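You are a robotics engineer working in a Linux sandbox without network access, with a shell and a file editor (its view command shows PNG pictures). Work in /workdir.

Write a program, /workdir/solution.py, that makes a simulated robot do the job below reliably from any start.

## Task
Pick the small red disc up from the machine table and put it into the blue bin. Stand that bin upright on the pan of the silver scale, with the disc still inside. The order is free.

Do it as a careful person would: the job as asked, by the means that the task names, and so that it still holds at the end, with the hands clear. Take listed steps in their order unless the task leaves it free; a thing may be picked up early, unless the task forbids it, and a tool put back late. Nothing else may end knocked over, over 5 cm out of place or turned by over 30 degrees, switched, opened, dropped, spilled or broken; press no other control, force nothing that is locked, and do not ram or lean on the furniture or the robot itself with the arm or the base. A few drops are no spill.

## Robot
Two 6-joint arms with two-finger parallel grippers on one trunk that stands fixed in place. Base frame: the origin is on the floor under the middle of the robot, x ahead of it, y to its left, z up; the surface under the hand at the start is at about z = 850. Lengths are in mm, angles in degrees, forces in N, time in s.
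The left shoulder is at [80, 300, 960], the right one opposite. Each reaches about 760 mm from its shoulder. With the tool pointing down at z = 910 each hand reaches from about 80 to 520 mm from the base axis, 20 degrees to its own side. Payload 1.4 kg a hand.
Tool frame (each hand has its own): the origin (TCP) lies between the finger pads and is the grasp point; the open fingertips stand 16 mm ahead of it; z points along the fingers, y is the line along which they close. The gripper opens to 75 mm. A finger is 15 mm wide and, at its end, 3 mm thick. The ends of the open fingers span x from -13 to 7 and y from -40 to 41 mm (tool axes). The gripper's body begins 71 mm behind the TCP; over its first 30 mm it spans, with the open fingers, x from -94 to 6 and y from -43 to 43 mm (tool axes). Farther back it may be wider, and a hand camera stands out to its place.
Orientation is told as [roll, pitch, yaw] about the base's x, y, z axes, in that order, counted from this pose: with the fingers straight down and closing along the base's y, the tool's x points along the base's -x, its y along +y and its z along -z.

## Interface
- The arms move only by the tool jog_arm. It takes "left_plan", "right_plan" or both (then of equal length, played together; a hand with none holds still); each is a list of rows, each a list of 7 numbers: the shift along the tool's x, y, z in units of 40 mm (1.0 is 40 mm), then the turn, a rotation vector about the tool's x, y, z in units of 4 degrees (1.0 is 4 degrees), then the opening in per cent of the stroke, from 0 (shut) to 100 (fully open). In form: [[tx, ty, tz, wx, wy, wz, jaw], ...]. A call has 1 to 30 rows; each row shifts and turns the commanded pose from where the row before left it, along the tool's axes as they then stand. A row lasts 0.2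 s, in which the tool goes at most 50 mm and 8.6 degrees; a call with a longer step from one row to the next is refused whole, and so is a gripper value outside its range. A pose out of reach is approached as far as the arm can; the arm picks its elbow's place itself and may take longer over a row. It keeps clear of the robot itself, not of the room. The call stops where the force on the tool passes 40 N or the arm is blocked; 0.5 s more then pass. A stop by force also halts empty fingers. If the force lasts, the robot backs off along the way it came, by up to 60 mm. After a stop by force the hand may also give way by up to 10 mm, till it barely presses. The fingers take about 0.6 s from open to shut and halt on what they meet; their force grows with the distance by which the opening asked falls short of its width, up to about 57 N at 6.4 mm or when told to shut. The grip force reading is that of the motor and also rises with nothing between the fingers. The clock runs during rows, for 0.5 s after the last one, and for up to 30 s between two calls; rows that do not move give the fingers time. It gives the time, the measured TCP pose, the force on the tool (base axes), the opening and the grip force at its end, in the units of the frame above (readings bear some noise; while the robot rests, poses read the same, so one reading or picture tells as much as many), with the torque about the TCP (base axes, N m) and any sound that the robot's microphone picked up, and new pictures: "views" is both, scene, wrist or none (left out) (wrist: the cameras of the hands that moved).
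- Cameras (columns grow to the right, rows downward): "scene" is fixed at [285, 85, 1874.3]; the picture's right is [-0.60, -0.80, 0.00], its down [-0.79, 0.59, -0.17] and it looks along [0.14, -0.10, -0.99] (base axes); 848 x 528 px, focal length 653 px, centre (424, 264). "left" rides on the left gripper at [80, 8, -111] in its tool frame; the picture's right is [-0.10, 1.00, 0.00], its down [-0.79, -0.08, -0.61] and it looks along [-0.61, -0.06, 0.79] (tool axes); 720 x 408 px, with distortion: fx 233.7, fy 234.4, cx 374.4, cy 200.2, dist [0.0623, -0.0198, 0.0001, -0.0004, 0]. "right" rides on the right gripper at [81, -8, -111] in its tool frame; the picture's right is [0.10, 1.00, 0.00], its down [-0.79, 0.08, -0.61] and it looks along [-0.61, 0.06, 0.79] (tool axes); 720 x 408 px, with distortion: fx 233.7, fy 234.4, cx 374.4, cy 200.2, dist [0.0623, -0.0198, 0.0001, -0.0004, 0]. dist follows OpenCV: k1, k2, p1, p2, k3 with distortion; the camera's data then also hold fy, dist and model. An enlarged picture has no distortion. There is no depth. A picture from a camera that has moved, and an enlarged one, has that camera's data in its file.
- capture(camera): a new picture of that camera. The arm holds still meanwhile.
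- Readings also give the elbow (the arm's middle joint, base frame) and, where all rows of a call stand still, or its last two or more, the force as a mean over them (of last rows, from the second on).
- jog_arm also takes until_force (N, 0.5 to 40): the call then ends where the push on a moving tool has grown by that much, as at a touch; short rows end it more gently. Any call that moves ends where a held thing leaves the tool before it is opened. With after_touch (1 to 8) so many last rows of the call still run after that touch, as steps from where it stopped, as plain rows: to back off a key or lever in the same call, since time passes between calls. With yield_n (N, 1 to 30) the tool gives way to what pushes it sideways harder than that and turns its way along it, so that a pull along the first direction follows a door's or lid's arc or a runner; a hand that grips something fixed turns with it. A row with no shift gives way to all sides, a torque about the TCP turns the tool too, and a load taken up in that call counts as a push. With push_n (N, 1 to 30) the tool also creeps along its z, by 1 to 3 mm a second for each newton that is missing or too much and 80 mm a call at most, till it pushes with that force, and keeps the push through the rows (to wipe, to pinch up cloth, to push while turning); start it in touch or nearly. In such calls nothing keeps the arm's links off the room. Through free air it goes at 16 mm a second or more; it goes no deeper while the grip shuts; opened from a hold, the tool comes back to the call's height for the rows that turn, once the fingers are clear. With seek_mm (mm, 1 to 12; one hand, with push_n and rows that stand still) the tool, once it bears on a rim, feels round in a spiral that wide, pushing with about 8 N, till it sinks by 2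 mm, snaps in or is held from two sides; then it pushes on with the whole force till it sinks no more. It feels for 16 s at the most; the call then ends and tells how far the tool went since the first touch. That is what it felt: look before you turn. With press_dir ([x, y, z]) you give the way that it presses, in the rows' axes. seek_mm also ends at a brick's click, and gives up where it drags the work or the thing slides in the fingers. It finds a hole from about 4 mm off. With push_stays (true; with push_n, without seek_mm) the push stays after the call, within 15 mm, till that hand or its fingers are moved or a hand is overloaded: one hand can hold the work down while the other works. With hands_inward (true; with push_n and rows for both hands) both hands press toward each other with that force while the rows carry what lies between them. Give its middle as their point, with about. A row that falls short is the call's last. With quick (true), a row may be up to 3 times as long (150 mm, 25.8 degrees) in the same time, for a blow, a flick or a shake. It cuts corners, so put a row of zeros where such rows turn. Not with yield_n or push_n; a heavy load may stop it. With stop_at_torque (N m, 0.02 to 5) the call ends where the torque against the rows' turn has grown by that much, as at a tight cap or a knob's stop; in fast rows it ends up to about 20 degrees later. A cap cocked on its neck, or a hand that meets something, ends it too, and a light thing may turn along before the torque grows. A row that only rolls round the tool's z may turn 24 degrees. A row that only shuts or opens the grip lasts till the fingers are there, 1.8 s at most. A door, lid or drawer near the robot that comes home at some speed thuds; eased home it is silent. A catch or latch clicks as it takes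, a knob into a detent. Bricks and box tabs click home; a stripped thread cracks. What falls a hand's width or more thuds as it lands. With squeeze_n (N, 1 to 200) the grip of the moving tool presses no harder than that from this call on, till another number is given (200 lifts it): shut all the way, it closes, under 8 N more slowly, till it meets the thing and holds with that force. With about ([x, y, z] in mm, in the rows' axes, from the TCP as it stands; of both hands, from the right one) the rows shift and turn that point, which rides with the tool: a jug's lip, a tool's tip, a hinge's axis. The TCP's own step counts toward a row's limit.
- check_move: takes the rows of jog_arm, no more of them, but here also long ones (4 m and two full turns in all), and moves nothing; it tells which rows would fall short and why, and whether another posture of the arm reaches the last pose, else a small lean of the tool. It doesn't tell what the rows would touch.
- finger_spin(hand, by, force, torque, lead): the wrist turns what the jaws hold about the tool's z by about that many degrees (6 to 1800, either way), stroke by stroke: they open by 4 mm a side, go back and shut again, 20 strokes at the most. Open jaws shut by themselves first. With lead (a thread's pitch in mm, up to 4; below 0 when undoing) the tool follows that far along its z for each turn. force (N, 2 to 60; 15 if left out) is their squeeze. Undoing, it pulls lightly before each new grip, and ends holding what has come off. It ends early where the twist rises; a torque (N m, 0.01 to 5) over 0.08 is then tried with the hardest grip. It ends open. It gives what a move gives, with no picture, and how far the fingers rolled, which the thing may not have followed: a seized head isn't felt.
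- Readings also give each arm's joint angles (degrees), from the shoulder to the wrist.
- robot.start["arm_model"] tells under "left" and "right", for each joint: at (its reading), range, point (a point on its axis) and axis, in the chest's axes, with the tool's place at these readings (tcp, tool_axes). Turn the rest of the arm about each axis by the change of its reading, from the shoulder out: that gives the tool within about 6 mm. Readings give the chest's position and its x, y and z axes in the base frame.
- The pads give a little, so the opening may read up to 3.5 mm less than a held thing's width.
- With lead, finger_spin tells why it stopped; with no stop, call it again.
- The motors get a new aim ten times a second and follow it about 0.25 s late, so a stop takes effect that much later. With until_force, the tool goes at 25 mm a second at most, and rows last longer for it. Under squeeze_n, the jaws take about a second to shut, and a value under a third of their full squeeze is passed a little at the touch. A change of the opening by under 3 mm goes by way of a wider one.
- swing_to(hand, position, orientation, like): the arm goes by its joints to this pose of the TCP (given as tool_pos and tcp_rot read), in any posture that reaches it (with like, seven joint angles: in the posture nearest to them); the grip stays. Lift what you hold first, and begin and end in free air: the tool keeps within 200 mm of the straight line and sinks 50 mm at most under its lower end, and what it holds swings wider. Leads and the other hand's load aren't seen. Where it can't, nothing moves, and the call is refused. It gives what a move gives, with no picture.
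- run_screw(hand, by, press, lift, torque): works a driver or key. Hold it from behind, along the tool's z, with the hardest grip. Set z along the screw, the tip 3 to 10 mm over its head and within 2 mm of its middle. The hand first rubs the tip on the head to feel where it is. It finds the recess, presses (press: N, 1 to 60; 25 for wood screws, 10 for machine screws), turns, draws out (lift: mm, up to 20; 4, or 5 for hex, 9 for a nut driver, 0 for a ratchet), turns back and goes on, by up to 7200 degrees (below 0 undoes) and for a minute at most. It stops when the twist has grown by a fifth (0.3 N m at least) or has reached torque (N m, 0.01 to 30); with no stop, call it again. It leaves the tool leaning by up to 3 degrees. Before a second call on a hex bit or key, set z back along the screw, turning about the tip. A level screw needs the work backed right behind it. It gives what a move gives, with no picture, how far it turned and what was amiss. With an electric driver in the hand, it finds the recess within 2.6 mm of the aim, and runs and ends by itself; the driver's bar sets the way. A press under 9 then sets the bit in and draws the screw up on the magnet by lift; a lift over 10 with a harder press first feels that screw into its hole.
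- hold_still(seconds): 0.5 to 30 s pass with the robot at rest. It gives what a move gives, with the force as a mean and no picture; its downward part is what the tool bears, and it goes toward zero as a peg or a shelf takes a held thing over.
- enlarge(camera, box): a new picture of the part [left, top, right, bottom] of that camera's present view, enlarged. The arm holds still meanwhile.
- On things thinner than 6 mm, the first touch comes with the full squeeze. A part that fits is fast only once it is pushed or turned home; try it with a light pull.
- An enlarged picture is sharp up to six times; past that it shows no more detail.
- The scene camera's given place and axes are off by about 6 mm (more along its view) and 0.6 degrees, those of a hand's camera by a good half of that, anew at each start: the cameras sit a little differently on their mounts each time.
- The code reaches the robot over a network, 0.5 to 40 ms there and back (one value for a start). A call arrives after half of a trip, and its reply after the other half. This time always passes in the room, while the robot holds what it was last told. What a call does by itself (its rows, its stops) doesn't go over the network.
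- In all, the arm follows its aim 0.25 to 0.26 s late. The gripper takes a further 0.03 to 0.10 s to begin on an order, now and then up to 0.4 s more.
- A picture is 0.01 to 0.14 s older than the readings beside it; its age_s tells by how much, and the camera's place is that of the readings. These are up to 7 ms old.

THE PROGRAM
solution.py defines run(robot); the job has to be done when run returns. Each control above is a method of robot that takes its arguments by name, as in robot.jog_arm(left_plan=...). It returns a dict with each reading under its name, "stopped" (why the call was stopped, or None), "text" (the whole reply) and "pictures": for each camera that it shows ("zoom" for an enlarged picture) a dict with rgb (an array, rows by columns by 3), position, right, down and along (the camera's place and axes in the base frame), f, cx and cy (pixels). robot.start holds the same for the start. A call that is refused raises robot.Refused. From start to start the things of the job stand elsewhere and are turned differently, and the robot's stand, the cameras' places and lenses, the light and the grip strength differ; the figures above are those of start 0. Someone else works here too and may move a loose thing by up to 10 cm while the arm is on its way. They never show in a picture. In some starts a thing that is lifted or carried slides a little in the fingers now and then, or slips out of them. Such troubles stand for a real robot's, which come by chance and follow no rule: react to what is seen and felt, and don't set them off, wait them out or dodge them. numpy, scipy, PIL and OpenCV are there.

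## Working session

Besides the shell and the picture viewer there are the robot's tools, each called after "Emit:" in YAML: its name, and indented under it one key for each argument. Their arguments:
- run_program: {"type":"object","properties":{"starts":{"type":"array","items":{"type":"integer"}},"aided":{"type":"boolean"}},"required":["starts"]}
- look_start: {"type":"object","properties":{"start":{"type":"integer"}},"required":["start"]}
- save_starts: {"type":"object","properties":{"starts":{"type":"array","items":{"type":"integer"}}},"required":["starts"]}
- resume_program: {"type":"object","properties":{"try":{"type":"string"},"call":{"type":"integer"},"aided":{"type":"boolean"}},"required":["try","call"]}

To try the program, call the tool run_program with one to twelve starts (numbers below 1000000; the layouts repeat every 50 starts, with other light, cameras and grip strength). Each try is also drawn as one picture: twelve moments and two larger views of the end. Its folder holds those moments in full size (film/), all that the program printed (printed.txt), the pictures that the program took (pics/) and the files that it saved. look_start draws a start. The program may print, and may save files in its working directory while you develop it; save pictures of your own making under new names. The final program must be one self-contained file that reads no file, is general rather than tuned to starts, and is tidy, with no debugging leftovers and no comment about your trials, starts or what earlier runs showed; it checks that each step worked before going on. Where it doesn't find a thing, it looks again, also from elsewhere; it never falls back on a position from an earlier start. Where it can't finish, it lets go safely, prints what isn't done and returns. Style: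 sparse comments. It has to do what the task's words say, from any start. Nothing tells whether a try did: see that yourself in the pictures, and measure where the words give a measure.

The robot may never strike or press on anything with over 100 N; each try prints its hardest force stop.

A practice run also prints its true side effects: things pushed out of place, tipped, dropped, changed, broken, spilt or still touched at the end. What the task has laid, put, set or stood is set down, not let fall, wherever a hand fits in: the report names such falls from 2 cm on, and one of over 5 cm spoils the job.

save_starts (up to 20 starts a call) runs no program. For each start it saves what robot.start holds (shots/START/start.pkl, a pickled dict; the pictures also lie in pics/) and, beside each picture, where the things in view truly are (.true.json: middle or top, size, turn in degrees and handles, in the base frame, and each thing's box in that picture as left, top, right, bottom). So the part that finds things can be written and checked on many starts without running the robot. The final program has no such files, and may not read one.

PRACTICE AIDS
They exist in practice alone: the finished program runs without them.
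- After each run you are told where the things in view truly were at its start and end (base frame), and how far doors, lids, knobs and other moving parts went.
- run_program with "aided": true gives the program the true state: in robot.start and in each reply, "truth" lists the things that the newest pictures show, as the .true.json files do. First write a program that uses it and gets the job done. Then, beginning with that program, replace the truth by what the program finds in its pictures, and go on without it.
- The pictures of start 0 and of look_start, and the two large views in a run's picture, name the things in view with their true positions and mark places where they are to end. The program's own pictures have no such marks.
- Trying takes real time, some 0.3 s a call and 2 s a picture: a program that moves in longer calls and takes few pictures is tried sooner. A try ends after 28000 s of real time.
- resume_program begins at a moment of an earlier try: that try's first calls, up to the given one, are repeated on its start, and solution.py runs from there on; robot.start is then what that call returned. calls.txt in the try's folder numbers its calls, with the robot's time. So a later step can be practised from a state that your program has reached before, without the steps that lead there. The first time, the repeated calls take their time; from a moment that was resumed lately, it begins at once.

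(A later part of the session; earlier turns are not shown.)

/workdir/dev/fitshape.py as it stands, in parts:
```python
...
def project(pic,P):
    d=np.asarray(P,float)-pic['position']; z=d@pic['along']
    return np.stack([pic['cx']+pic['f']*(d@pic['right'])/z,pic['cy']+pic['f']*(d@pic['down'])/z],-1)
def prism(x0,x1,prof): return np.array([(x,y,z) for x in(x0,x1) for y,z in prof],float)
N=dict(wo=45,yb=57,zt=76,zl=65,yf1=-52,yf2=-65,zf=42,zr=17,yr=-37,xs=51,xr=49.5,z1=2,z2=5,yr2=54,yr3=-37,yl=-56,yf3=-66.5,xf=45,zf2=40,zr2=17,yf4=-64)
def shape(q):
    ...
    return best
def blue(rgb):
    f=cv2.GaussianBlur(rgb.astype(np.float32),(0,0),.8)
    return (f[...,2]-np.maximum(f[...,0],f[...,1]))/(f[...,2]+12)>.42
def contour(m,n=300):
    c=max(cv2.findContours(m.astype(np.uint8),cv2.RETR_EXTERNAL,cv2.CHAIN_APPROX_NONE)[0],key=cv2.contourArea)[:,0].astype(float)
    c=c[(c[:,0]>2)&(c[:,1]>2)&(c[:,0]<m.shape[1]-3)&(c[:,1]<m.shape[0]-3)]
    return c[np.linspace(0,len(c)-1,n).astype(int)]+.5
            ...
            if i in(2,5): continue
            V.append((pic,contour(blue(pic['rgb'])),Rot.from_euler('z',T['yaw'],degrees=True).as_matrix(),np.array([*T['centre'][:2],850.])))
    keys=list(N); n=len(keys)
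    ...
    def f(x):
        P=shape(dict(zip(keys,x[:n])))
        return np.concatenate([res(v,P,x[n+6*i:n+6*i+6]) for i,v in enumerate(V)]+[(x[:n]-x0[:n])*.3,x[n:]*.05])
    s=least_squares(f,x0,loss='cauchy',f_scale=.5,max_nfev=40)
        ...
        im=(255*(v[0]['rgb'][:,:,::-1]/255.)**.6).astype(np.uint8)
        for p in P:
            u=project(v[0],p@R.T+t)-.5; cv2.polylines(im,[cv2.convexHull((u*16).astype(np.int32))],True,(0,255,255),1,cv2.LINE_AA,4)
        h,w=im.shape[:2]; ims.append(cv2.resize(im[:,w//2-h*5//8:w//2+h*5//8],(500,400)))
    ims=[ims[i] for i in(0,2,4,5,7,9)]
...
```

View /workdir/pics/a.png

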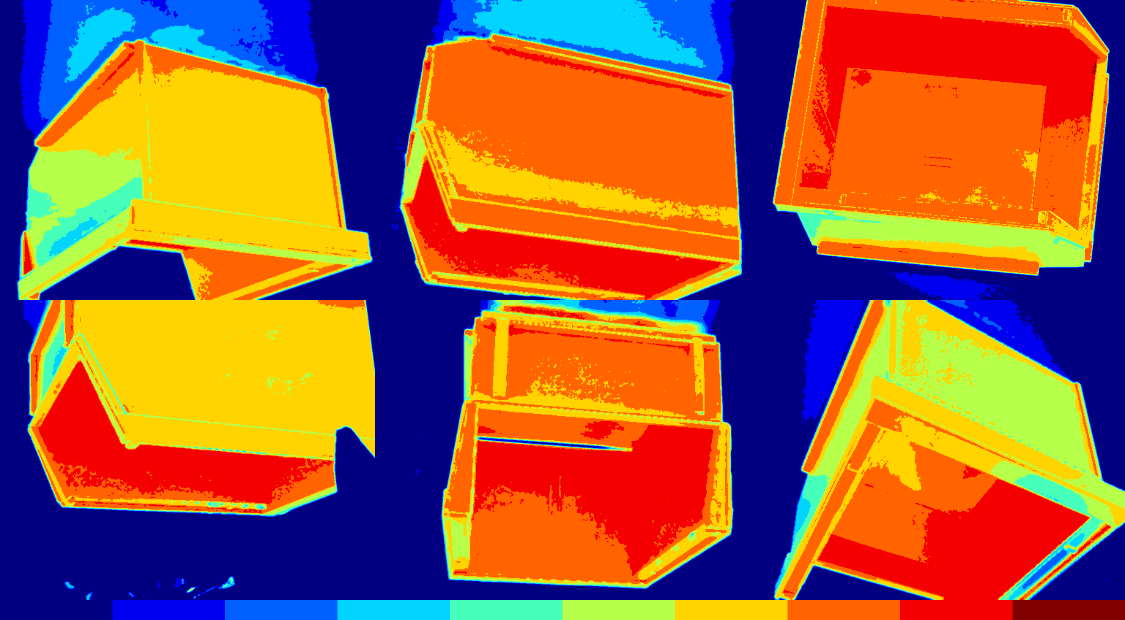

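```bash
cd /workdir; python3 - <<'E'
s=open('dev/fitshape.py').read()
s=s.replace("def blue(rgb):","""from scipy.ndimage import map_coordinates
def edge(rgb,n=300):
    f=cv2.GaussianBlur(rgb.astype(np.float32),(0,0),.8)
    r=(f[...,2]-np.maximum(f[...,0],f[...,1]))/(f[...,2]+4)
    m=cv2.morphologyEx((r>.42).astype(np.uint8),cv2.MORPH_CLOSE,np.ones((3,3)))
    c=max(cv2.findContours(m,cv2.RETR_EXTERNAL,cv2.CHAIN_APPROX_NONE)[0],key=cv2.contourArea)[:,0].astype(float)
    t=np.roll(c,-4,0)-np.roll(c,4,0); nn=np.stack([-t[:,1],t[:,0]],1); nn/=np.linalg.norm(nn,axis=1)[:,None]+1e-9
    ok=(c[:,0]>4)&(c[:,1]>4)&(c[:,0]<m.shape[1]-5)&(c[:,1]<m.shape[0]-5); c=c[ok]; nn=nn[ok]
    s=np.arange(-4,4.1,.5); q=c[:,None]+nn[:,None]*s[:,None]
    v=map_coordinates(r,[q[...,1],q[...,0]],order=1,mode='nearest')
    hi,lo=v[:,:3].mean(1),v[:,-3:].mean(1)
    off=np.clip((v-lo[:,None])/(hi-lo+1e-6)[:,None],0,1).sum(1)*.5-4.25
    ok=hi-lo>.25
    c=(c+nn*off[:,None])[ok]
    return c[np.linspace(0,len(c)-1,n).astype(int)]+.5
def blue(rgb):""")
s=s.replace("contour(blue(pic['rgb']))","edge(pic['rgb'])")
s=s.replace("(x[:n]-x0[:n])*.3","np.repeat((x[:n]-x0[:n])*.1,20)").replace("z1=2,z2=5","z1=1,z2=4").replace("yb=57","yb=59").replace("zt=76","zt=75.3").replace("wo=45,","wo=45.7,").replace("yr2=54","yr2=57").replace("xs=51","xs=50").replace("yf4=-64","yf4=-65.5")
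s=s.replace("cv2.polylines(im,[cv2.convexHull((u*16).astype(np.int32))],True,(0,255,255),1,cv2.LINE_AA,4)","cv2.fillConvexPoly(mm,cv2.convexHull((u*16).astype(np.int32)),1,8,4)").replace("        for p in P:","        mm=np.zeros(im.shape[:2],np.uint8)\n        for p in P:").replace("        h,w=im.shape[:2]; ims","        cv2.drawContours(im,cv2.findContours(mm,cv2.RETR_LIST,1)[0],-1,(0,255,255),1)\n        h,w=im.shape[:2]; ims")
open('dev/fitshape.py','w').write(s)
E
time python3 dev/fitshape.py
```

```text
{'wo': 46.1, 'yb': 59.9, 'zt': 76.1, 'zl': 65.7, 'yf1': -53.4, 'yf2': -67.3, 'zf': 41.7, 'zr': 4.5, 'yr': -46.8, 'xs': 50.0, 'xr': 50.3, 'z1': -0.6, 'z2': 2.5, 'yr2': 55.9, 'yr3': -44.0, 'yl': -55.9, 'yf3': -66.5, 'xf': 45.0, 'zf2': 39.9, 'zr2': 17.0, 'yf4': -68.2}
0 [ -3.7   0.6 -30.8  -2.2   1.7  -0.2] 0.06 0.0
1 [ 14.8 -18.5  15.5  -1.8  -4.8  -1.6] 0.12 0.2
2 [  7.  -14.3  21.   -0.7  -5.3  -0.4] 0.32 0.07
3 [10.5 12.8 16.2  1.6 -3.4 -0.6] 0.18 0.21
4 [ 3.1  3.5 18.5  1.7 -3.5 -1.1] 0.16 0.1
5 [ 0.5 -8.4  7.1 -1.1 -0.3  0.4] 0.07 0.06
6 [ -5.8  14.1 -10.8   3.7   3.1  -1.1] 0.19 0.04
7 [ -1.9  10.1 -18.6   3.4   2.4  -0. ] 0.25 0.18
8 [ 6.3  2.   9.2 -2.3 -4.   1. ] 0.32 0.25
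9 [ 5.3  6.5  7.3  0.8 -5.6  0.8] 0.37 0.3
real	0m35.138s
user	0m37.411s
sys	0m0.240s
```

View /workdir/pics/a.png

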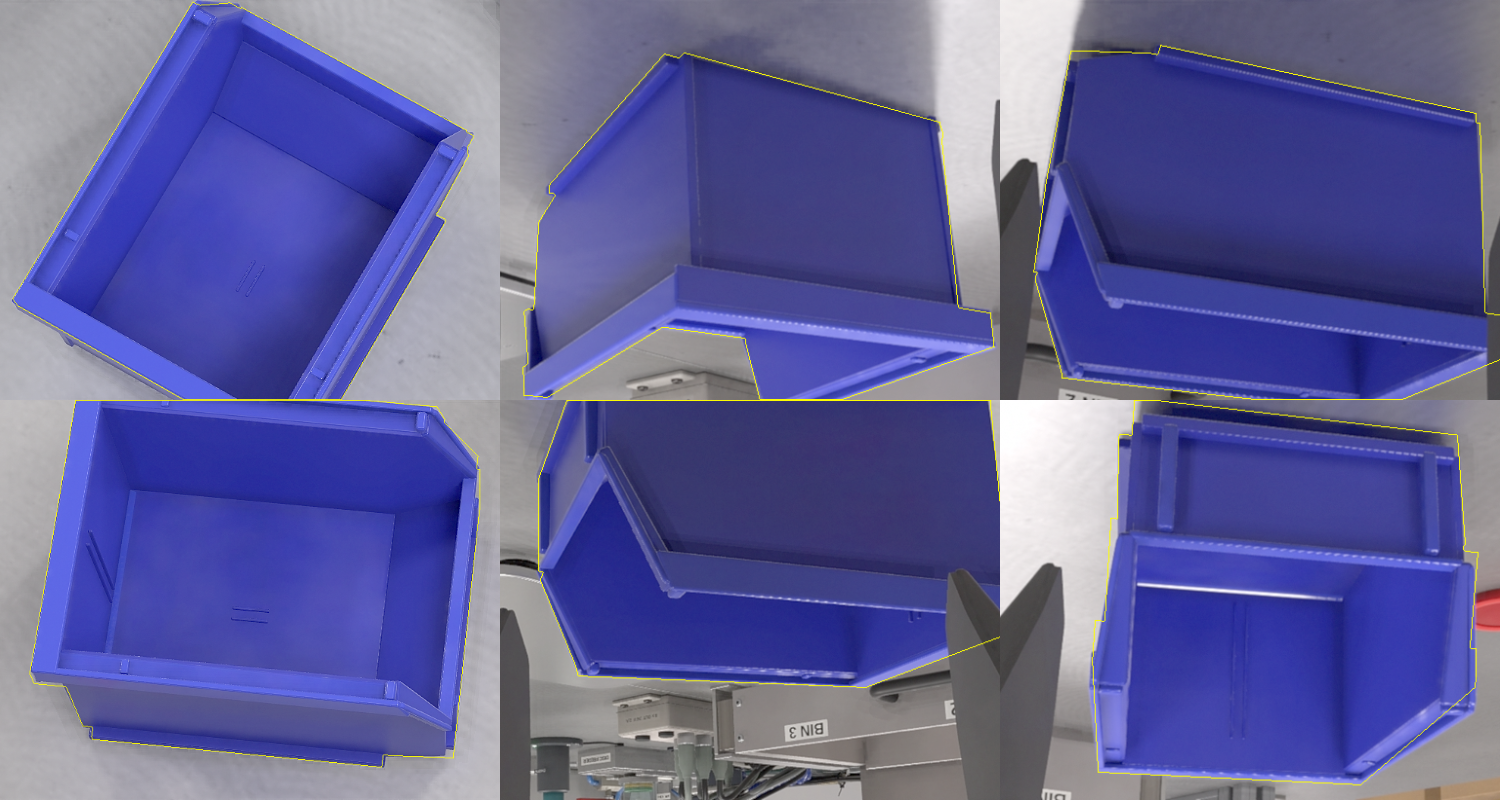

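```bash
cd /workdir; cat > dev/inner.py <<'E'
import sys; sys.path.insert(0,'dev')
from fitshape import *
L=pickle.load(open('runs/004_start15/log.pkl','rb')); T={t['name']:t for t in L[0][1]['truth']}['blue bin']
pic=[o['pictures']['zoom'] for t,o in L if t=='zoom'][0]
x=np.array([0.5,-8.4,7.1,-1.1,-.3,.4])
R=Rot.from_rotvec(np.radians(x[3:])).as_matrix()@Rot.from_euler('z',T['yaw'],degrees=True).as_matrix(); t=np.array([*T['centre'][:2],850.])+x[:3]
k=4;ims=[]
for z in(76,42,3):
    A,B=np.meshgrid(np.arange(-60,60,1/k),np.arange(-75,75,1/k))
    u=(project(pic,np.stack([A,B,A*0+z],-1)@R.T+t)-.5).astype(np.float32)
    im=cv2.remap(pic['rgb'][:,:,::-1].copy(),u[...,0],u[...,1],cv2.INTER_LINEAR)
    g=cv2.cvtColor(cv2.createCLAHE(4,(4,4)).apply(im[...,0].copy()),cv2.COLOR_GRAY2BGR); im=g.copy()
    for v in range(-60,61,10): cv2.line(g,((v+60)*k,0),((v+60)*k,999),(0,255,255) if v%50 else (0,0,255),1)
    for v in range(-70,71,10): cv2.line(g,(0,(v+75)*k),(999,(v+75)*k),(0,255,255) if v%50 else (0,0,255),1)
    ims.append(cv2.addWeighted(im,.7,g,.3,0))
cv2.imwrite('pics/a.png',np.hstack(ims))
E
python3 dev/inner.py
```

```text
(no output)
```

View /workdir/pics/a.png

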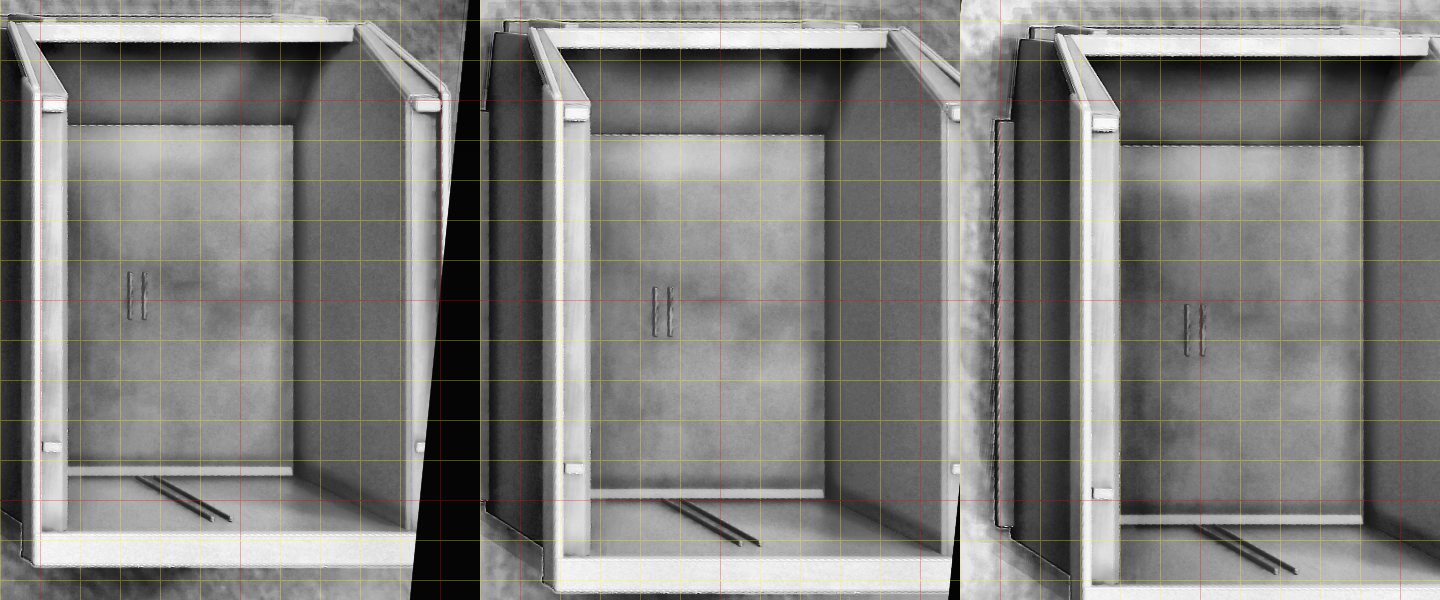

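```bash
cd /workdir; mkdir -p src; cat > src/a_geom.py <<'E'
"""Puts the red disc into the blue bin and stands the bin on the pan of the scale.

The scene camera gives the layout, a hand's camera gives the last centimetres,
and the next step is always chosen from a fresh look at the table.
Poses are 4x4 matrices; lengths are in mm and angles in degrees.
"""
import itertools
from dataclasses import dataclass

import cv2
import numpy as np
from scipy.ndimage import map_coordinates
from scipy.optimize import least_squares, minimize
from scipy.spatial.transform import Rotation

HANDS = {"left": 1, "right": -1}
TABLE_Z = 850.0
PAN_Z = TABLE_Z + 18
STROKE = 75.0
DISC_RADIUS = 20.0
BIN_RIM, BIN_FLOOR = 76.0, 3.0
FINGERS_DOWN = np.diag([-1.0, 1.0, -1.0, 1.0])


class Retry(Exception):
    """A step did not work; the table has to be looked at anew."""


# ---------------------------------------------------------------- geometry

def pose(x=0, y=0, z=0, yaw=0, pitch=0, roll=0):
    values = np.stack(np.broadcast_arrays(x, y, z, roll, pitch, yaw), -1).astype(float)
    flat = values.reshape(-1, 6)
    out = np.tile(np.eye(4), (len(flat), 1, 1))
    out[:, :3, :3] = Rotation.from_euler("xyz", flat[:, 3:], degrees=True).as_matrix()
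    out[:, :3, 3] = flat[:, :3]
    return out.reshape(values.shape[:-1] + (4, 4))


def tool(x=0, y=0, z=0, yaw=0, tilt=0, roll=0):
    """A tool pose; tilt swings the fingers from straight down toward the heading yaw."""
    return pose(x, y, z, yaw, -np.asarray(tilt), roll) @ FINGERS_DOWN


def apply(T, points):
    return np.asarray(points, float) @ np.swapaxes(T[..., :3, :3], -1, -2) + T[..., None, :3, 3]


def shifted(T, by):
    out = T.copy()
    out[..., :3, 3] += by
    return out


def turned(T, rotvec):
    """T turned about its own origin by a rotation vector in base axes."""
    out = T.copy()
    out[..., :3, :3] = Rotation.from_rotvec(rotvec, degrees=True).as_matrix() @ T[..., :3, :3]
    return out


def turn_between(A, B):
    return Rotation.from_matrix(B[:3, :3] @ A[:3, :3].T).as_rotvec(degrees=True)


def yaw_of(T):
    return np.degrees(np.arctan2(T[..., 1, 0], T[..., 0, 0]))


def tilt_of(T):
    return np.degrees(np.arccos(np.clip(T[..., 2, 2], -1, 1)))


def apart(A, B):
    return np.linalg.norm(A[..., :2, 3] - B[..., :2, 3], axis=-1)


def wrap(angle, period=360):
    return (angle + period / 2) % period - period / 2


def grid(*axes):
    return np.array(list(itertools.product(*axes)), float).T


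def prism(x0, x1, profile):
    return np.array([(x, y, z) for x in (x0, x1) for y, z in profile], float)


def ring(radius, z, count=48):
    a = np.linspace(0, 2 * np.pi, count, endpoint=False)
    return np.stack([radius * np.cos(a), radius * np.sin(a), np.full(count, float(z))], 1)


def chain(corners, spacing=9.0):
    corners = np.asarray(corners, float)
    return np.vstack([np.linspace(a, b, int(np.linalg.norm(b - a) / spacing) + 1, endpoint=False)
                      for a, b in zip(corners, np.roll(corners, -1, 0))])


def box_distance(points, low, high):
    q = np.maximum(np.asarray(low) - points, points - np.asarray(high))
    return np.linalg.norm(np.maximum(q, 0), axis=-1) + np.minimum(q.max(-1), 0)


# ---------------------------------------------------------------- shapes
# The bin's origin is under its middle, with the low front toward -y.
# The scale's origin is in the middle of the pan, with the display toward -x.

def bin_pieces():
    side = [prism(43, 45.7, [(59.5, 0), (59.5, 75.5), (-52, 75.5), (-66, 42), (-66, 11), (-43, 0)]),
            prism(43, 52, [(66.5, 75.5), (66.5, 65.5), (-55.5, 65.5), (-52, 75.5)]),
            prism(43, 49.8, [(-52, 75.5), (-66, 42), (-62, 42), (-44, 65.5)])]
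    return side + [piece * [-1, 1, 1] for piece in side] + [
        prism(-45.7, 45.7, [(59.5, 0), (59.5, 75.5), (57.5, 75.5), (57.5, 0)]),
        prism(-52, 52, [(66.5, 75.5), (66.5, 65.5), (57.5, 65.5), (57.5, 75.5)]),
        prism(-45.7, 45.7, [(59.5, 0), (59.5, 40), (-66.5, 40), (-66.5, 11), (-43, 0)]),
        prism(-50, 50, [(-44, 0), (-44, 3), (56, 3), (56, 0)])]


BIN = bin_pieces()
BIN_BOX = (-52.5, -66.5, 0), (52.5, 66.5, BIN_RIM)
BIN_OUTLINE = chain([(-52.5, -66.5, 0), (52.5, -66.5, 0), (52.5, 66.5, 0), (-52.5, 66.5, 0)], 15)
DISC = [np.vstack([ring(20, 0.4), ring(20, 4.0), ring(19.2, 5.0)])]
SCALE_BOX = (-128, -85, -18), (92, 85, 0)


def hand_points(opening):
    """Points along the edges of the fingers, the gripper's body and its camera."""
    profile = chain([(7, 16), (-6, 16), (-43, -29), (-63, -44), (-94, -52), (-94, -64), (7, -64)])
    thickness = np.interp(profile[:, 1], [-48, -5, 16], [26, 8, 3])
    fingers = [np.stack([profile[:, 0], side * (opening / 2 + t), profile[:, 1]], 1)
               for side in (1, -1) for t in (0 * thickness, thickness)]
    body = chain([(8, -43, -68), (8, 43, -68), (-94, 43, -68), (-94, -43, -68)], 15)
    camera = grid((72, 102), (-20, 20), (-104, -134)).T
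    stalk = np.linspace((0, 0, -116), (72, 0, -116), 5)
    return np.vstack(fingers + [body, camera, stalk])


def bin_distance(points):
    x, y, z = np.moveaxis(points, -1, 0)
    walls = np.minimum(43 - abs(x), 57.5 - y)
    tub = np.minimum(y + 62, (z - BIN_FLOOR) * 0.9 + (y + 39) * 0.45)
    cavity = np.minimum(walls, np.maximum(tub, z - 42))
    return np.maximum(box_distance(points, *BIN_BOX), cavity)


def disc_distance(points):
    radial = np.linalg.norm(points[..., :2], axis=-1) - DISC_RADIUS
    return np.maximum(radial, points[..., 2] - 5)


def scale_distance(points):
    return box_distance(points, *SCALE_BOX)


def clearance(poses, points, distance, where):
    return distance(apply(np.linalg.inv(where) @ poses, points)).min(-1)


# ---------------------------------------------------------------- reach

def shoulder(hand):
    return np.array([60.0, 300.0 * HANDS[hand], 960.0])


def reach(hand, T):
    """How far a pose stays inside the arm's limits, in mm; a degree of a joint counts as 2 mm."""
    upper, fore, wrist, palm, offset = 264.0, 252.2, 73.9, 166.4, 44.0
    x, z = T[..., :3, 0], T[..., :3, 2]
    joint = T[..., :3, 3] - palm * z - offset * x - shoulder(hand)
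    out = joint * [1, 1, 0]
    radius = np.linalg.norm(out, axis=-1)
    out = out / radius[..., None]
    up = np.array([0.0, 0.0, 1.0])
    pitch = np.arctan2((z * out).sum(-1), -z[..., 2])
    sideways = np.arcsin(np.clip((z * np.cross(up, out)).sum(-1), -1, 1))
    r, h = radius - 20 - wrist * np.sin(pitch), joint[..., 2] + wrist * np.cos(pitch)
    span = np.hypot(r, h)
    elbow = np.arccos(np.clip((span ** 2 - upper ** 2 - fore ** 2) / (2 * upper * fore), -1, 1))
    lift = np.arctan2(r, h) - np.arctan2(fore * np.sin(elbow), upper + fore * np.cos(elbow))
    bend = np.degrees(np.pi - pitch - lift - elbow) - 13.75
    rest = -(out * np.cos(pitch)[..., None] + up * np.sin(pitch)[..., None])
    roll = np.degrees(np.arccos(np.clip((x * rest).sum(-1), -1, 1)))
    angles = np.minimum.reduce([88 - abs(bend), 118 - roll, 80 - np.degrees(abs(sideways)), 150 - np.degrees(elbow)])
    return np.minimum(upper + fore - span, 2 * angles)


def leaned(hand, T, margin=12.0):
    """The pose with the fingers swung outward just enough to be within reach."""
    out = (T[:3, 3] - shoulder(hand)) * [1, 1, 0]
    axis = np.cross(out, [0, 0, 1]) / np.linalg.norm(out)
    options = turned(np.tile(T, (61, 1, 1)), np.arange(61.0)[:, None] * axis)
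    return options[np.argmax(np.minimum(reach(hand, options), margin))]
E
cat > dev/t_reach.py <<'E'
exec(open('src/a_geom.py').read())
import json,time
print(reach('left',tool(400,300,1000,0,0)), reach('left',tool(501.5,-15.7,1027,-34.5,33.7)), reach('left',tool(546.8,-49.9,1030,-35,35)),reach('right',tool(528.1,-21.1,1027.2,35.2,34.2)),reach('right',tool(496.6,27.4,1032,34.7,35.1)),reach('left',tool(510.5,-7.9,1024.5,-34.6,34.2)))
# which insertion poses are clear, in the bin's frame
H=np.vstack([hand_points(48),ring(20,13.5,12)])
res=[]
for h in (2,8,14):
  for yaw in (0,15,30,45,60,75,90,-90,-75,-60,-45,-30,-15):
    row=[]
    for tilt,roll in ((0,0),(10,0),(20,0),(30,0),(40,0),(20,15),(20,-15),(20,25),(20,-25),(10,15),(10,25)):
        x,y=grid(np.arange(-22,23,2),np.arange(-36,37,4))
        T=tool(x,y,0,yaw,tilt,roll)
        low=apply(T[0],hand_points(48))[:,2].min()
        T=shifted(T,[0,0,BIN_FLOOR+h-low])
        c=bin_distance(apply(T,hand_points(48))).min(-1); tip=apply(T,[[0,0,13.5]])[:,0]
        c=np.minimum(c,np.minimum(23-abs(tip[:,0]),37-tip[:,1]))
        row.append(c.max())
    print(h,yaw,np.round(row).astype(int))
E
python3 dev/t_reach.py
```

```text
3.9151832683688497 0.06183823931553434 -43.73852051715255 0.019183358067152767 0.6020866690574849 1.1723911775575289
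2 0 [-2  4  7  7  3  4  4  1  1  2  1]
2 15 [-3 -1  1  1 -1 -1  4  1  2 -1 -1]
2 30 [-3 -3 -3 -3 -3 -3 -2 -2  0 -3 -2]
2 45 [-3 -3 -3 -3 -3 -3 -2 -2 -3 -3 -3]
2 60 [-3 -3 -3 -2 -2 -3 -2 -2 -2 -3 -3]
2 75 [-3 -3 -3 -3 -2 -3 -2 -2 -2 -3 -2]
2 90 [-3 -3 -3 -3 -1 -3 -3 -2 -2 -3 -3]
2 -90 [-3 -3 -3 -3 -2 -3 -3 -1 -1 -3 -1]
2 -75 [-3 -3 -3 -3 -2 -2 -3 -2 -2 -2 -1]
2 -60 [-3 -3 -3 -2 -3 -2 -3 -2 -3 -2 -2]
2 -45 [-3 -3 -3 -3 -3 -2 -3 -2 -2 -3 -1]
2 -30 [-3 -3 -3 -3 -3  0 -3  0 -2  0  0]
2 -15 [-3 -1  1  1 -1  4 -2  5 -2  2  1]
8 0 [-2  7 10  8  3  7  7  4  4  5  4]
8 15 [-2  0  2  4 -1  2  7  1  6 -1  1]
8 30 [-3 -3 -3 -3 -2 -3  0 -2  1 -2 -2]
8 45 [-3 -3 -3 -3 -3 -2 -2 -2 -2 -3 -3]
8 60 [-3 -3 -3 -2 -2 -2 -2 -2 -2 -3 -2]
8 75 [-3 -3 -3 -3 -2 -3 -2 -2 -2 -3 -2]
8 90 [-3 -3 -3 -3 -1 -3 -3 -2 -2 -3 -3]
8 -90 [-3 -3 -3 -3 -2 -3 -3 -1 -1 -3 -1]
8 -75 [-3 -3 -3 -3 -2 -2 -3 -2 -2 -2 -1]
8 -60 [-3 -3 -3 -2 -2 -2 -2 -2 -2 -2 -2]
8 -45 [-3 -3 -3 -3 -3 -1 -2 -2 -2 -2 -1]
8 -30 [-3 -2 -2 -2 -2  0 -3  1 -2  0  1]
8 -15 [-2  0  2  4 -1  7  2  6  0  5  5]
14 0 [ 1  9 12 10  4  9  9  7  7  6  7]
14 15 [-1  2  5  4  2  3  8  2  8  1  1]
14 30 [-3 -1 -1 -1 -1 -1  0 -2  2 -2 -2]
14 45 [-3 -3 -3 -3 -2 -2 -2 -2 -2 -3 -2]
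14 60 [-3 -3 -3 -2 -2 -2 -2 -2 -1 -3 -2]
14 75 [-3 -3 -3 -3 -2 -2 -2 -2 -2 -3 -2]
14 90 [-3 -3 -3 -3 -1 -3 -3 -2 -2 -3 -2]
14 -90 [-3 -3 -3 -3 -2 -3 -3 -1 -1 -3 -1]
14 -75 [-3 -3 -3 -3 -2 -2 -2 -2 -2 -2 -1]
14 -60 [-3 -3 -3 -2 -2 -2 -2 -1 -2 -2 -2]
14 -45 [-3 -3 -3 -3 -2 -1 -2 -1 -2 -2 -1]
14 -30 [-2 -1 -1 -1 -1  1 -1  4 -2  2  3]
14 -15 [-1  2  5  4  2  8  3  8  2  7  7]
```

```bash
cd /workdir; cat > src/b_plan.py <<'E'


# ---------------------------------------------------------------- planning
# Every choice is the cheapest of many candidates; an impossible one costs infinity.

PICK_OPENING, RELEASE_OPENING, WALL_OPENING = 68.0, 48.0, 56.0
PINCH = np.array([3.0, 0.0, 16.0])
RELEASE_HEIGHT = 5.0
CARRY_HEIGHT = 42.0


@dataclass
class Layout:
    bin: np.ndarray
    scale: np.ndarray
    disc: np.ndarray
    others: list


@dataclass
class Choice:
    cost: float = np.inf
    hand: str = None
    grip: np.ndarray = None
    goal: np.ndarray = None


def cheapest(choices):
    return min(choices, key=lambda choice: choice.cost, default=Choice())


def shortfall(value, least, wanted):
    """0 at the wanted value or over it, 1 at the least, infinite below that."""
    return np.where(value < least, np.inf, np.clip((wanted - value) / (wanted - least), 0, 1) ** 2)


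def reach_cost(hand, T):
    return 4 * shortfall(reach(hand, T), 8, 35)


def tips_at(x, y, z, yaw, tilt, roll=0):
    """Tool poses that put the fingertips at x, y with their lowest corner at height z."""
    T = tool(0, 0, 0, yaw, tilt, roll)
    corners = apply(T, grid((7, -6), (-23, 23), (16,)).T)
    pinch = apply(T, [PINCH])[..., 0, :]
    return shifted(T, np.stack(np.broadcast_arrays(x - pinch[..., 0], y - pinch[..., 1], z - corners[..., 2].min(-1)), -1))


def room_cost(T, points, layout, things):
    """The cost of coming close to the table with the camera, or to the named things with any part."""
    camera = points[points[:, 0] > 60]
    cost = shortfall(apply(T, camera)[..., 2].min(-1) - TABLE_Z, 14, 35)
    near = {"bin": [(bin_distance, layout.bin, 9, 30)],
            "scale": [(scale_distance, layout.scale, 6, 20)],
            "others": [(disc_distance, other, 5, 18) for other in layout.others]}
    for name in things:
        for distance, where, least, wanted in near[name]:
            cost = cost + 2 * shortfall(clearance(T, points, distance, where), least, wanted)
    return cost


def plan_pick(hand, layout):
    """How this hand best takes the disc; the grip is given in base axes from the disc's foot."""
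    yaw, tilt = grid(range(-170, 171, 10), range(10, 46, 5))
    grips = tips_at(0, 0, 0, yaw, tilt)
    T = shifted(grips, layout.disc[:3, 3])
    heading = np.degrees(np.arctan2(*(layout.disc[:3, 3] - shoulder(hand))[1::-1]))
    cost = reach_cost(hand, T) + ((tilt - 17) / 18) ** 2 + (wrap(yaw - heading) / 90) ** 2
    open_ = np.isfinite(cost)
    points = hand_points(PICK_OPENING)
    cost[open_] += np.max([room_cost(T[open_] @ pose(z=-back), points, layout, ("bin", "scale", "others"))
                           for back in (0, 30, 60, 90)], 0)
    return Choice(cost.min(), hand, grips[cost.argmin()])


def release_poses():
    """For each attitude of the hand, the roomiest place to put the disc down in the bin."""
    points = hand_points(RELEASE_OPENING)
    x, y = grid(np.arange(-14, 15, 2), np.arange(-16, 31, 7.5))
    poses, costs = [], []
    for yaw, tilt, roll in grid((0, 180), (15, 20, 25, 30), range(-24, 25, 8)).T:
        T = tips_at(x, y, BIN_FLOOR + RELEASE_HEIGHT, yaw + (0.4 if yaw else 0.4) * 0, tilt, roll)
        room = bin_distance(apply(T, points[points[:, 2] < -5])).min(-1)
        best = np.argmax(np.minimum(room, 23 - abs(x)) - 0.01 * abs(y - 5))
        poses.append(T[best])
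        costs.append(3 * shortfall(room[best], 5, 11) + (roll / 24) ** 2)
    return np.array(poses), np.array(costs)


def entry_pose(hand, release):
    """Where the hand waits with the disc over the rim before it goes down."""
    return leaned(hand, shifted(release, [0, 0, BIN_RIM + 20]))


RELEASES, RELEASE_COSTS = release_poses()


def release_costs(hand, bins):
    T = bins[..., None, :, :] @ RELEASES
    return RELEASE_COSTS + reach_cost(hand, T) + shortfall(reach(hand, shifted(T, [0, 0, 40])), 0, 20)


def plan_release(hand, bin_pose):
    cost = release_costs(hand, bin_pose)
    return Choice(cost.min(), hand, RELEASES[cost.argmin()])


def wall_grips():
    """The ways to pinch a side wall or the back wall of the bin, in the bin's frame."""
    wall, along, way, tilt = grid((-1, 0, 1), (-36, -18, 0, 18, 36), (0, 180), range(10, 76, 5))
    side = wall != 0
    depth = 12 - 4 * np.clip((tilt - 45) / 25, 0, 1)
    T = tool(np.where(side, 47.5 * wall, along * 0.5), np.where(side, along, 62), BIN_RIM - depth, way + 90 * side, tilt)
    points = hand_points(WALL_OPENING)
    room = np.min([bin_distance(apply(T @ pose(z=-back), points)).min(-1) for back in (0, 25, 50)], 0)
    cost = shortfall(room, 8, 16) + ((tilt - 22) / 28) ** 2 + 1.5 * (along / 36) ** 2 + 0.5 * ~side
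    return T[np.isfinite(cost)], cost[np.isfinite(cost)]


WALL_GRIPS, WALL_GRIP_COSTS = wall_grips()


def holding_costs(hand, bins):
    """For each pose of the bin and each grip, the cost of holding it there and at carrying height."""
    T = bins[..., None, :, :] @ WALL_GRIPS
    lifted = shifted(T, np.multiply.outer(TABLE_Z + CARRY_HEIGHT - bins[..., None, 2, 3], [0, 0, 1]))
    camera = apply(T, [(102, 0, -104), (102, 0, -134)])[..., 2].min(-1) - TABLE_Z
    return (reach_cost(hand, T) + shortfall(reach(hand, lifted), 2, 20) + shortfall(camera, 12, 35)
            + shortfall(reach(hand, T @ pose(z=-50)), 4, 20))


def carry_costs(hand, starts, goals):
    """Costs by start, goal and grip."""
    turn = wrap(yaw_of(goals)[None] - yaw_of(starts)[:, None])
    return (holding_costs(hand, starts)[:, None] + holding_costs(hand, goals)[None]
            + WALL_GRIP_COSTS + (turn[..., None] / 110) ** 2)


def plan_carry(start, goals, goal_costs):
    choices = []
    for hand in HANDS:
        cost = carry_costs(hand, start[None], goals)[0] + goal_costs[:, None]
        goal, grip = np.unravel_index(cost.argmin(), cost.shape)
        choices.append(Choice(cost.min(), hand, WALL_GRIPS[grip], goals[goal]))
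    return cheapest(choices)


def pan_places(scale):
    """Poses of the bin on the pan; those in its middle and square to it cost least."""
    x, y, yaw = grid((0, -10), (0, -10, 10), range(0, 360, 15))
    return scale @ pose(x, y, 0, yaw), np.hypot(x, y) / 8 + (wrap(yaw, 90) / 30) ** 2


def table_places(layout):
    """Free poses of the bin between the things, where there is sure to be table."""
    here = layout.bin[:2, 3]
    beside = apply(layout.scale, [(-35, 0, 0)])[0, :2]
    ends = [beside] + [thing[:2, 3] for thing in [layout.disc] + layout.others if thing is not None]
    spots = [here] + [here + (end - here) * share for end in ends for share in (0.2, 0.4, 0.6)]
    spots += [(spot + beside) / 2 for spot in spots[4:]]
    spot, yaw = grid(range(len(spots)), range(0, 360, 15))
    x, y = np.array(spots)[spot.astype(int)].T
    places = pose(x, y, TABLE_Z, yaw)
    cost = 2 * shortfall(clearance(places, BIN_OUTLINE, scale_distance, layout.scale), 12, 30)
    for thing in layout.others:
        cost += 2 * shortfall(clearance(places, BIN_OUTLINE, disc_distance, thing), 15, 35)
    if layout.disc is not None and not disc_in_bin(layout):
        cost += 2 * shortfall(box_distance(apply(np.linalg.inv(places), [layout.disc[:3, 3]])[:, 0], *BIN_BOX), 40, 90)
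    depth = apply(np.linalg.inv(layout.scale) @ places, BIN_OUTLINE)[..., 0].max(-1)
    cost += shortfall(50 - depth, 0, 15)
    return places[np.isfinite(cost)], cost[np.isfinite(cost)]


def disc_in_bin(layout):
    if layout.disc is None:
        return False
    x, y, _ = apply(np.linalg.inv(layout.bin), [layout.disc[:3, 3]])[0]
    return abs(x) < 43 and -62 < y < 58


def bin_on_pan(layout, slack=22):
    return apart(layout.bin, layout.scale) < slack and tilt_of(layout.bin) < 6


def plan_next(layout):
    """The next step: ("disc", pick), ("bin", carry), or (None, None) where there is no way on."""
    pans, pan_costs = pan_places(layout.scale)
    direct = plan_carry(layout.bin, pans, pan_costs)
    places, costs = table_places(layout)
    onward = np.min([(carry_costs(hand, places, pans) + pan_costs[:, None]).min((1, 2), initial=np.inf) for hand in HANDS], 0)
    if disc_in_bin(layout):
        staged = plan_carry(layout.bin, places, costs + onward + 3) if len(places) else Choice()
        best = cheapest([direct, staged])
        return ("bin", best) if np.isfinite(best.cost) else (None, None)

    picks = {hand: plan_pick(hand, layout) for hand in HANDS}
    totals = {hand: picks[hand].cost + plan_release(hand, layout.bin).cost for hand in HANDS}
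    hand = min(totals, key=totals.get)
    places, costs = np.vstack([places, pans]), np.r_[costs + onward, pan_costs - 1]
    free = Layout(pose(z=-1000), layout.scale, layout.disc, layout.others)
    costs += np.min([plan_pick(h, free).cost + release_costs(h, places).min(-1) for h in HANDS], 0)
    staged = plan_carry(layout.bin, places, costs + 2)
    print('   direct %.1f + %.1f staged %.1f'%(totals[hand],direct.cost,staged.cost),{h:round(float(picks[h].cost),1) for h in HANDS})
    if np.isfinite(totals[hand]) and totals[hand] + (0 if bin_on_pan(layout) else min(direct.cost, 20)) <= staged.cost:
        return "disc", picks[hand]
    return ("bin", staged) if np.isfinite(staged.cost) else (None, None)
E
cat > dev/t_plan.py <<'E'
import time; t0=time.time()
exec(open('src/a_geom.py').read()+open('src/b_plan.py').read())
import json,sys
print(time.time()-t0,len(WALL_GRIPS),np.isfinite(RELEASE_COSTS).sum())
def ang(T):
    r=Rotation.from_matrix((T@FINGERS_DOWN)[:3,:3]).as_euler('xyz',degrees=True); return f"y{r[2]:.0f} t{-r[1]:.0f} r{r[0]:.0f}"
def layout(s):
    d={x['name']:x for x in json.load(open(f'shots/{s}/pics/000_scene.true.json'))['things']}
    P=lambda n:pose(*d[n]['centre'][:2],850,d[n]['yaw'] if n=='blue bin' else 0)
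    p=d['parts scale pan']
    return Layout(P('blue bin'),pose(*p['top'],p['yaw']+90),P('red disc'),[P('black disc')])
if __name__=='__main__':
  import io,contextlib
  for s in range(40):
    L=layout(s); out=[]; t0=time.time()
    for i in range(5):
        if disc_in_bin(L) and bin_on_pan(L): break
        b=io.StringIO()
        with contextlib.redirect_stdout(b): what,c=plan_next(L)
        if i==0: first=b.getvalue().strip()
        if what is None: out.append('STUCK'); break
        if what=='disc':
            r=plan_release(c.hand,L.bin); out.append(f"disc {c.hand[0]} {ang(c.grip)} -> {ang(L.bin@r.grip)} m{reach(c.hand,L.bin@r.grip):.0f}"); L.disc=L.bin@pose(z=3)
        else:
            inside=disc_in_bin(L)
            out.append(f"bin {c.hand[0]} {ang(L.bin@c.grip)} {np.round(c.grip[:2,3]).astype(int)} d{apart(L.bin,c.goal):.0f} turn{wrap(yaw_of(c.goal)-yaw_of(L.bin)):.0f} {'PAN' if c.goal[2,3]>860 else ''}"); L.bin=c.goal
            if inside: L.disc=L.bin@pose(z=3)
    print(s,f'{time.time()-t0:.1f}s',first,' | '.join(out))
E
python3 dev/t_plan.py
```

```text
Traceback (most recent call last):
  File "/workdir/dev/t_plan.py", line 2, in <module>
    exec(open('src/a_geom.py').read()+open('src/b_plan.py').read())
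    ~~~~^^^^^^^^^^^^^^^^^^^^^^^^^^^^^^^^^^^^^^^^^^^^^^^^^^^^^^^^^^^
  File "<string>", line 289, in <module>
  File "<string>", line 276, in release_poses
  File "<string>", line 240, in tips_at
  File "<string>", line 51, in shifted
ValueError: non-broadcastable output operand with shape (3,) doesn't match the broadcast shape (105,3)
```

```bash
cd /workdir; python3 - <<'E'
s=open('src/a_geom.py').read()
s=s.replace("""    out = T.copy()
    out[..., :3, 3] += by
    return out
""","""    by = np.asarray(by, float)
    step = np.zeros(by.shape[:-1] + (4, 4))
    step[..., :3, 3] = by
    return T + step
""")
open('src/a_geom.py','w').write(s)
s=open('src/b_plan.py').read()
s=s.replace("yaw + (0.4 if yaw else 0.4) * 0","yaw")
open('src/b_plan.py','w').write(s)
E
python3 dev/t_plan.py
```

```text
1.063180685043335 272 28
0 2.9s direct inf + 0.6 staged 3.3 {'left': 0.0, 'right': inf} bin l y-67 t30 r-0 [-48   0] d112 turn-23  | disc l y0 t15 r0 -> y0 t30 r0 m92 | bin r y90 t35 r0 [-48   0] d317 turn-15 PAN
1 3.4s direct 8.3 + 1.0 staged 3.1 {'left': 0.6, 'right': 6.8} bin l y-39 t30 r0 [48  0] d0 turn54  | disc l y10 t15 r-0 -> y-75 t30 r0 m31 | bin r y15 t35 r0 [-48   0] d205 turn-15 PAN
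2 1.6s direct 1.2 + 0.7 staged 2.5 {'left': 0.8, 'right': inf} disc l y60 t10 r0 -> y-101 t30 r0 m49 | bin r y-11 t45 r0 [48  0] d263 turn11 PAN
3 1.8s direct 2.6 + 1.3 staged 4.8 {'left': 1.0, 'right': inf} disc l y-20 t35 r-0 -> y-1 t30 r-8 m30 | bin r y89 t45 r0 [-48   0] d243 turn-89 PAN
4 1.3s direct 0.7 + 0.3 staged 1.9 {'left': 0.0, 'right': 0.2} disc r y50 t25 r0 -> y-3 t30 r-0 m57 | bin r y87 t20 r0 [48  0] d224 turn-12 PAN
5 2.4s direct 1.7 + inf staged inf {'left': 0.0, 'right': inf} disc l y-10 t15 r0 -> y17 t30 r-8 m29 | STUCK
6 1.4s direct 1.5 + 0.5 staged 2.0 {'left': 0.9, 'right': 1.0} disc r y-20 t25 r0 -> y-11 t30 r0 m105 | bin r y79 t25 r0 [-48   0] d193 turn-4 PAN
7 2.0s direct 0.8 + 0.7 staged 3.3 {'left': 0.1, 'right': inf} disc l y-10 t20 r0 -> y-103 t30 r0 m30 | bin r y-13 t45 r0 [48  0] d275 turn13 PAN
8 1.6s direct 1.6 + 0.3 staged 1.8 {'left': 0.0, 'right': 0.0} bin r y58 t25 r0 [48  0] d267 turn17 PAN | disc r y50 t15 r0 -> y-15 t30 r0 m115
9 3.0s direct 1.9 + 1.1 staged 3.6 {'left': 0.0, 'right': 1.9} disc l y-10 t15 r0 -> y28 t30 r-8 m27 | bin r y28 t40 r0 [ 0 62] d253 turn-28 PAN
10 3.8s direct inf + 0.7 staged 3.6 {'left': 0.0, 'right': inf} bin l y-5 t40 r-0 [48  0] d106 turn20  | disc l y0 t15 r0 -> y-75 t30 r0 m37 | bin r y15 t45 r0 [-48   0] d268 turn-15 PAN
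11 2.1s direct 0.5 + 0.0 staged 2.5 {'left': 0.0, 'right': 1.2} disc l y-10 t20 r0 -> y-83 t30 r0 m69 | bin r y7 t25 r0 [-48   0] d215 turn-7 PAN
12 3.0s direct 1.6 + 0.8 staged 3.3 {'left': 0.2, 'right': inf} disc l y-10 t25 r0 -> y35 t30 r-8 m33 | bin r y35 t35 r-0 [ 0 62] d236 turn-35 PAN
13 3.6s direct inf + 1.4 staged 9.5 {'left': 0.1, 'right': 3.0} bin l y-0 t50 r0 [-48 -18] d69 turn30  | disc l y-60 t30 r0 -> y-60 t30 r16 m25 | bin r y30 t50 r0 [48  0] d269 turn-30 PAN
14 2.5s direct 0.5 + 0.6 staged 2.5 {'left': 0.0, 'right': 7.5} disc l y-10 t15 r0 -> y30 t30 r0 m69 | bin r y30 t25 r0 [ 0 62] d204 turn-30 PAN
15 2.3s direct 1.1 + 0.2 staged 2.6 {'left': 0.6, 'right': 6.2} disc l y-70 t25 r0 -> y-61 t30 r0 m77 | bin r y29 t30 r-0 [48  0] d254 turn-29 PAN
16 2.9s direct 1.3 + 0.7 staged 3.4 {'left': 0.8, 'right': inf} disc l y-50 t30 r0 -> y1 t30 r-0 m72 | bin r y1 t35 r0 [ 0 62] d317 turn-1 PAN
17 2.1s direct 0.5 + 0.7 staged 2.7 {'left': 0.0, 'right': inf} disc l y-10 t15 r0 -> y-74 t30 r0 m41 | bin r y16 t45 r0 [48  0] d244 turn-16 PAN
18 1.4s direct 2.1 + 0.5 staged 3.6 {'left': 0.0, 'right': 1.7} disc r y40 t40 r-0 -> y-5 t30 r0 m97 | bin r y-5 t20 r0 [ 0 62] d186 turn5 PAN
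19 2.5s direct 1.8 + 2.2 staged 4.8 {'left': 1.0, 'right': inf} disc l y-20 t35 r-0 -> y34 t30 r0 m29 | bin r y34 t45 r-0 [ 0 62] d277 turn-19 PAN
20 2.7s direct 2.1 + 0.3 staged 2.7 {'left': 0.0, 'right': 1.7} disc r y30 t40 r0 -> y32 t30 r0 m104 | bin r y-58 t20 r0 [48  0] d224 turn-17 PAN
21 1.5s direct 1.6 + 0.8 staged 2.7 {'left': 0.0, 'right': 3.1} disc l y-30 t15 r-0 -> y36 t30 r-8 m31 | bin r y36 t35 r0 [ 0 62] d231 turn-36 PAN
22 3.2s direct 3.4 + 0.9 staged 4.3 {'left': 0.0, 'right': inf} bin l y16 t40 r-0 [-48   0] d62 turn-16  | disc l y0 t20 r0 -> y-90 t30 r8 m30 | bin r y-0 t35 r0 [48  0] d187 turn0 PAN
23 2.1s direct 0.5 + 1.0 staged 3.8 {'left': 0.0, 'right': inf} disc l y-10 t15 r0 -> y-11 t30 r0 m71 | bin r y-11 t40 r-0 [ 0 62] d201 turn11 PAN
24 3.0s direct inf + 1.1 staged 4.3 {'left': 0.0, 'right': 1.7} bin l y-54 t35 r-0 [ 0 62] d61 turn39  | disc l y-50 t20 r0 -> y-15 t30 r0 m48 | bin r y75 t35 r0 [48  0] d187 turn0 PAN
25 3.9s direct 5.5 + 0.7 staged 5.2 {'left': 0.0, 'right': 3.1} bin r y22 t35 r0 [48  0] d78 turn-7  | disc l y-70 t30 r0 -> y-75 t30 r8 m31 | bin r y15 t45 r0 [48  0] d296 turn-15 PAN
26 4.4s direct inf + 0.7 staged 7.3 {'left': 2.7, 'right': inf} bin l y-90 t35 r0 [ 0 62] d0 turn60  | bin r y60 t35 r0 [48  0] d0 turn0  | bin r y60 t35 r0 [48  0] d0 turn0  | bin r y60 t35 r0 [48  0] d0 turn0  | bin r y60 t35 r0 [48  0] d0 turn0 
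27 2.3s direct 1.5 + 0.0 staged 2.5 {'left': 1.1, 'right': inf} disc l y-80 t30 r0 -> y-88 t30 r0 m85 | bin r y2 t20 r-0 [-48   0] d263 turn-2 PAN
28 2.7s direct 0.5 + 0.3 staged 2.8 {'left': 0.0, 'right': inf} disc l y0 t15 r0 -> y51 t30 r0 m85 | bin l y-39 t35 r0 [-48   0] d248 turn39 PAN
29 2.3s direct 0.5 + 0.0 staged 2.5 {'left': 0.0, 'right': inf} disc l y0 t15 r0 -> y-87 t30 r-0 m75 | bin r y3 t20 r-0 [48  0] d176 turn-3 PAN
30 3.2s direct 0.5 + 0.4 staged 2.8 {'left': 0.0, 'right': inf} disc l y-10 t15 r0 -> y12 t30 r0 m109 | bin r y102 t25 r0 [48  0] d242 turn-27 PAN
31 4.4s direct 5.1 + 0.8 staged 2.9 {'left': 0.0, 'right': 4.7} bin l y-39 t30 r0 [48  0] d44 turn39  | disc l y-10 t15 r0 -> y-90 t30 r0 m35 | bin r y-0 t35 r0 [-48   0] d262 turn0 PAN
32 2.1s direct 3.4 + 0.5 staged 2.2 {'left': 0.6, 'right': 2.9} bin r y17 t25 r0 [ 0 62] d186 turn-17 PAN | disc r y40 t25 r0 -> y0 t30 r0 m82
33 3.6s direct inf + 1.0 staged 5.1 {'left': 0.0, 'right': inf} bin l y13 t40 r-0 [48  0] d37 turn17  | disc l y20 t20 r0 -> y-60 t30 r8 m30 | bin r y30 t50 r0 [-48   0] d238 turn-30 PAN
34 2.3s direct 2.6 + 0.2 staged 2.8 {'left': 0.5, 'right': 2.2} bin r y-46 t20 r0 [48  0] d246 turn46 PAN | disc r y30 t35 r0 -> y-90 t25 r0 m32
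35 4.4s direct 3.9 + 0.7 staged 4.0 {'left': 0.0, 'right': inf} bin l y3 t30 r-0 [48  0] d34 turn27  | disc l y-60 t25 r0 -> y-60 t30 r0 m32 | bin r y30 t45 r0 [-48   0] d299 turn-30 PAN
36 2.8s direct 2.0 + 0.4 staged 4.0 {'left': 1.5, 'right': inf} disc l y-30 t35 r0 -> y-42 t30 r0 m79 | bin r y48 t35 r0 [-48   0] d249 turn-48 PAN
37 1.5s direct 0.6 + 0.0 staged 2.5 {'left': 0.0, 'right': 4.5} disc l y-10 t15 r0 -> y-18 t30 r0 m30 | bin r y72 t20 r0 [-48   0] d229 turn18 PAN
38 1.6s direct 3.4 + 0.1 staged 4.3 {'left': 1.0, 'right': 2.3} disc r y30 t40 r0 -> y76 t20 r-8 m31 | bin r y-14 t30 r-0 [-48   0] d235 turn14 PAN
39 2.3s direct 1.6 + 0.5 staged 2.0 {'left': 1.3, 'right': 1.1} bin r y-4 t20 r-0 [ 0 62] d294 turn4 PAN | disc r y30 t15 r0 -> y-0 t30 r0 m113
```

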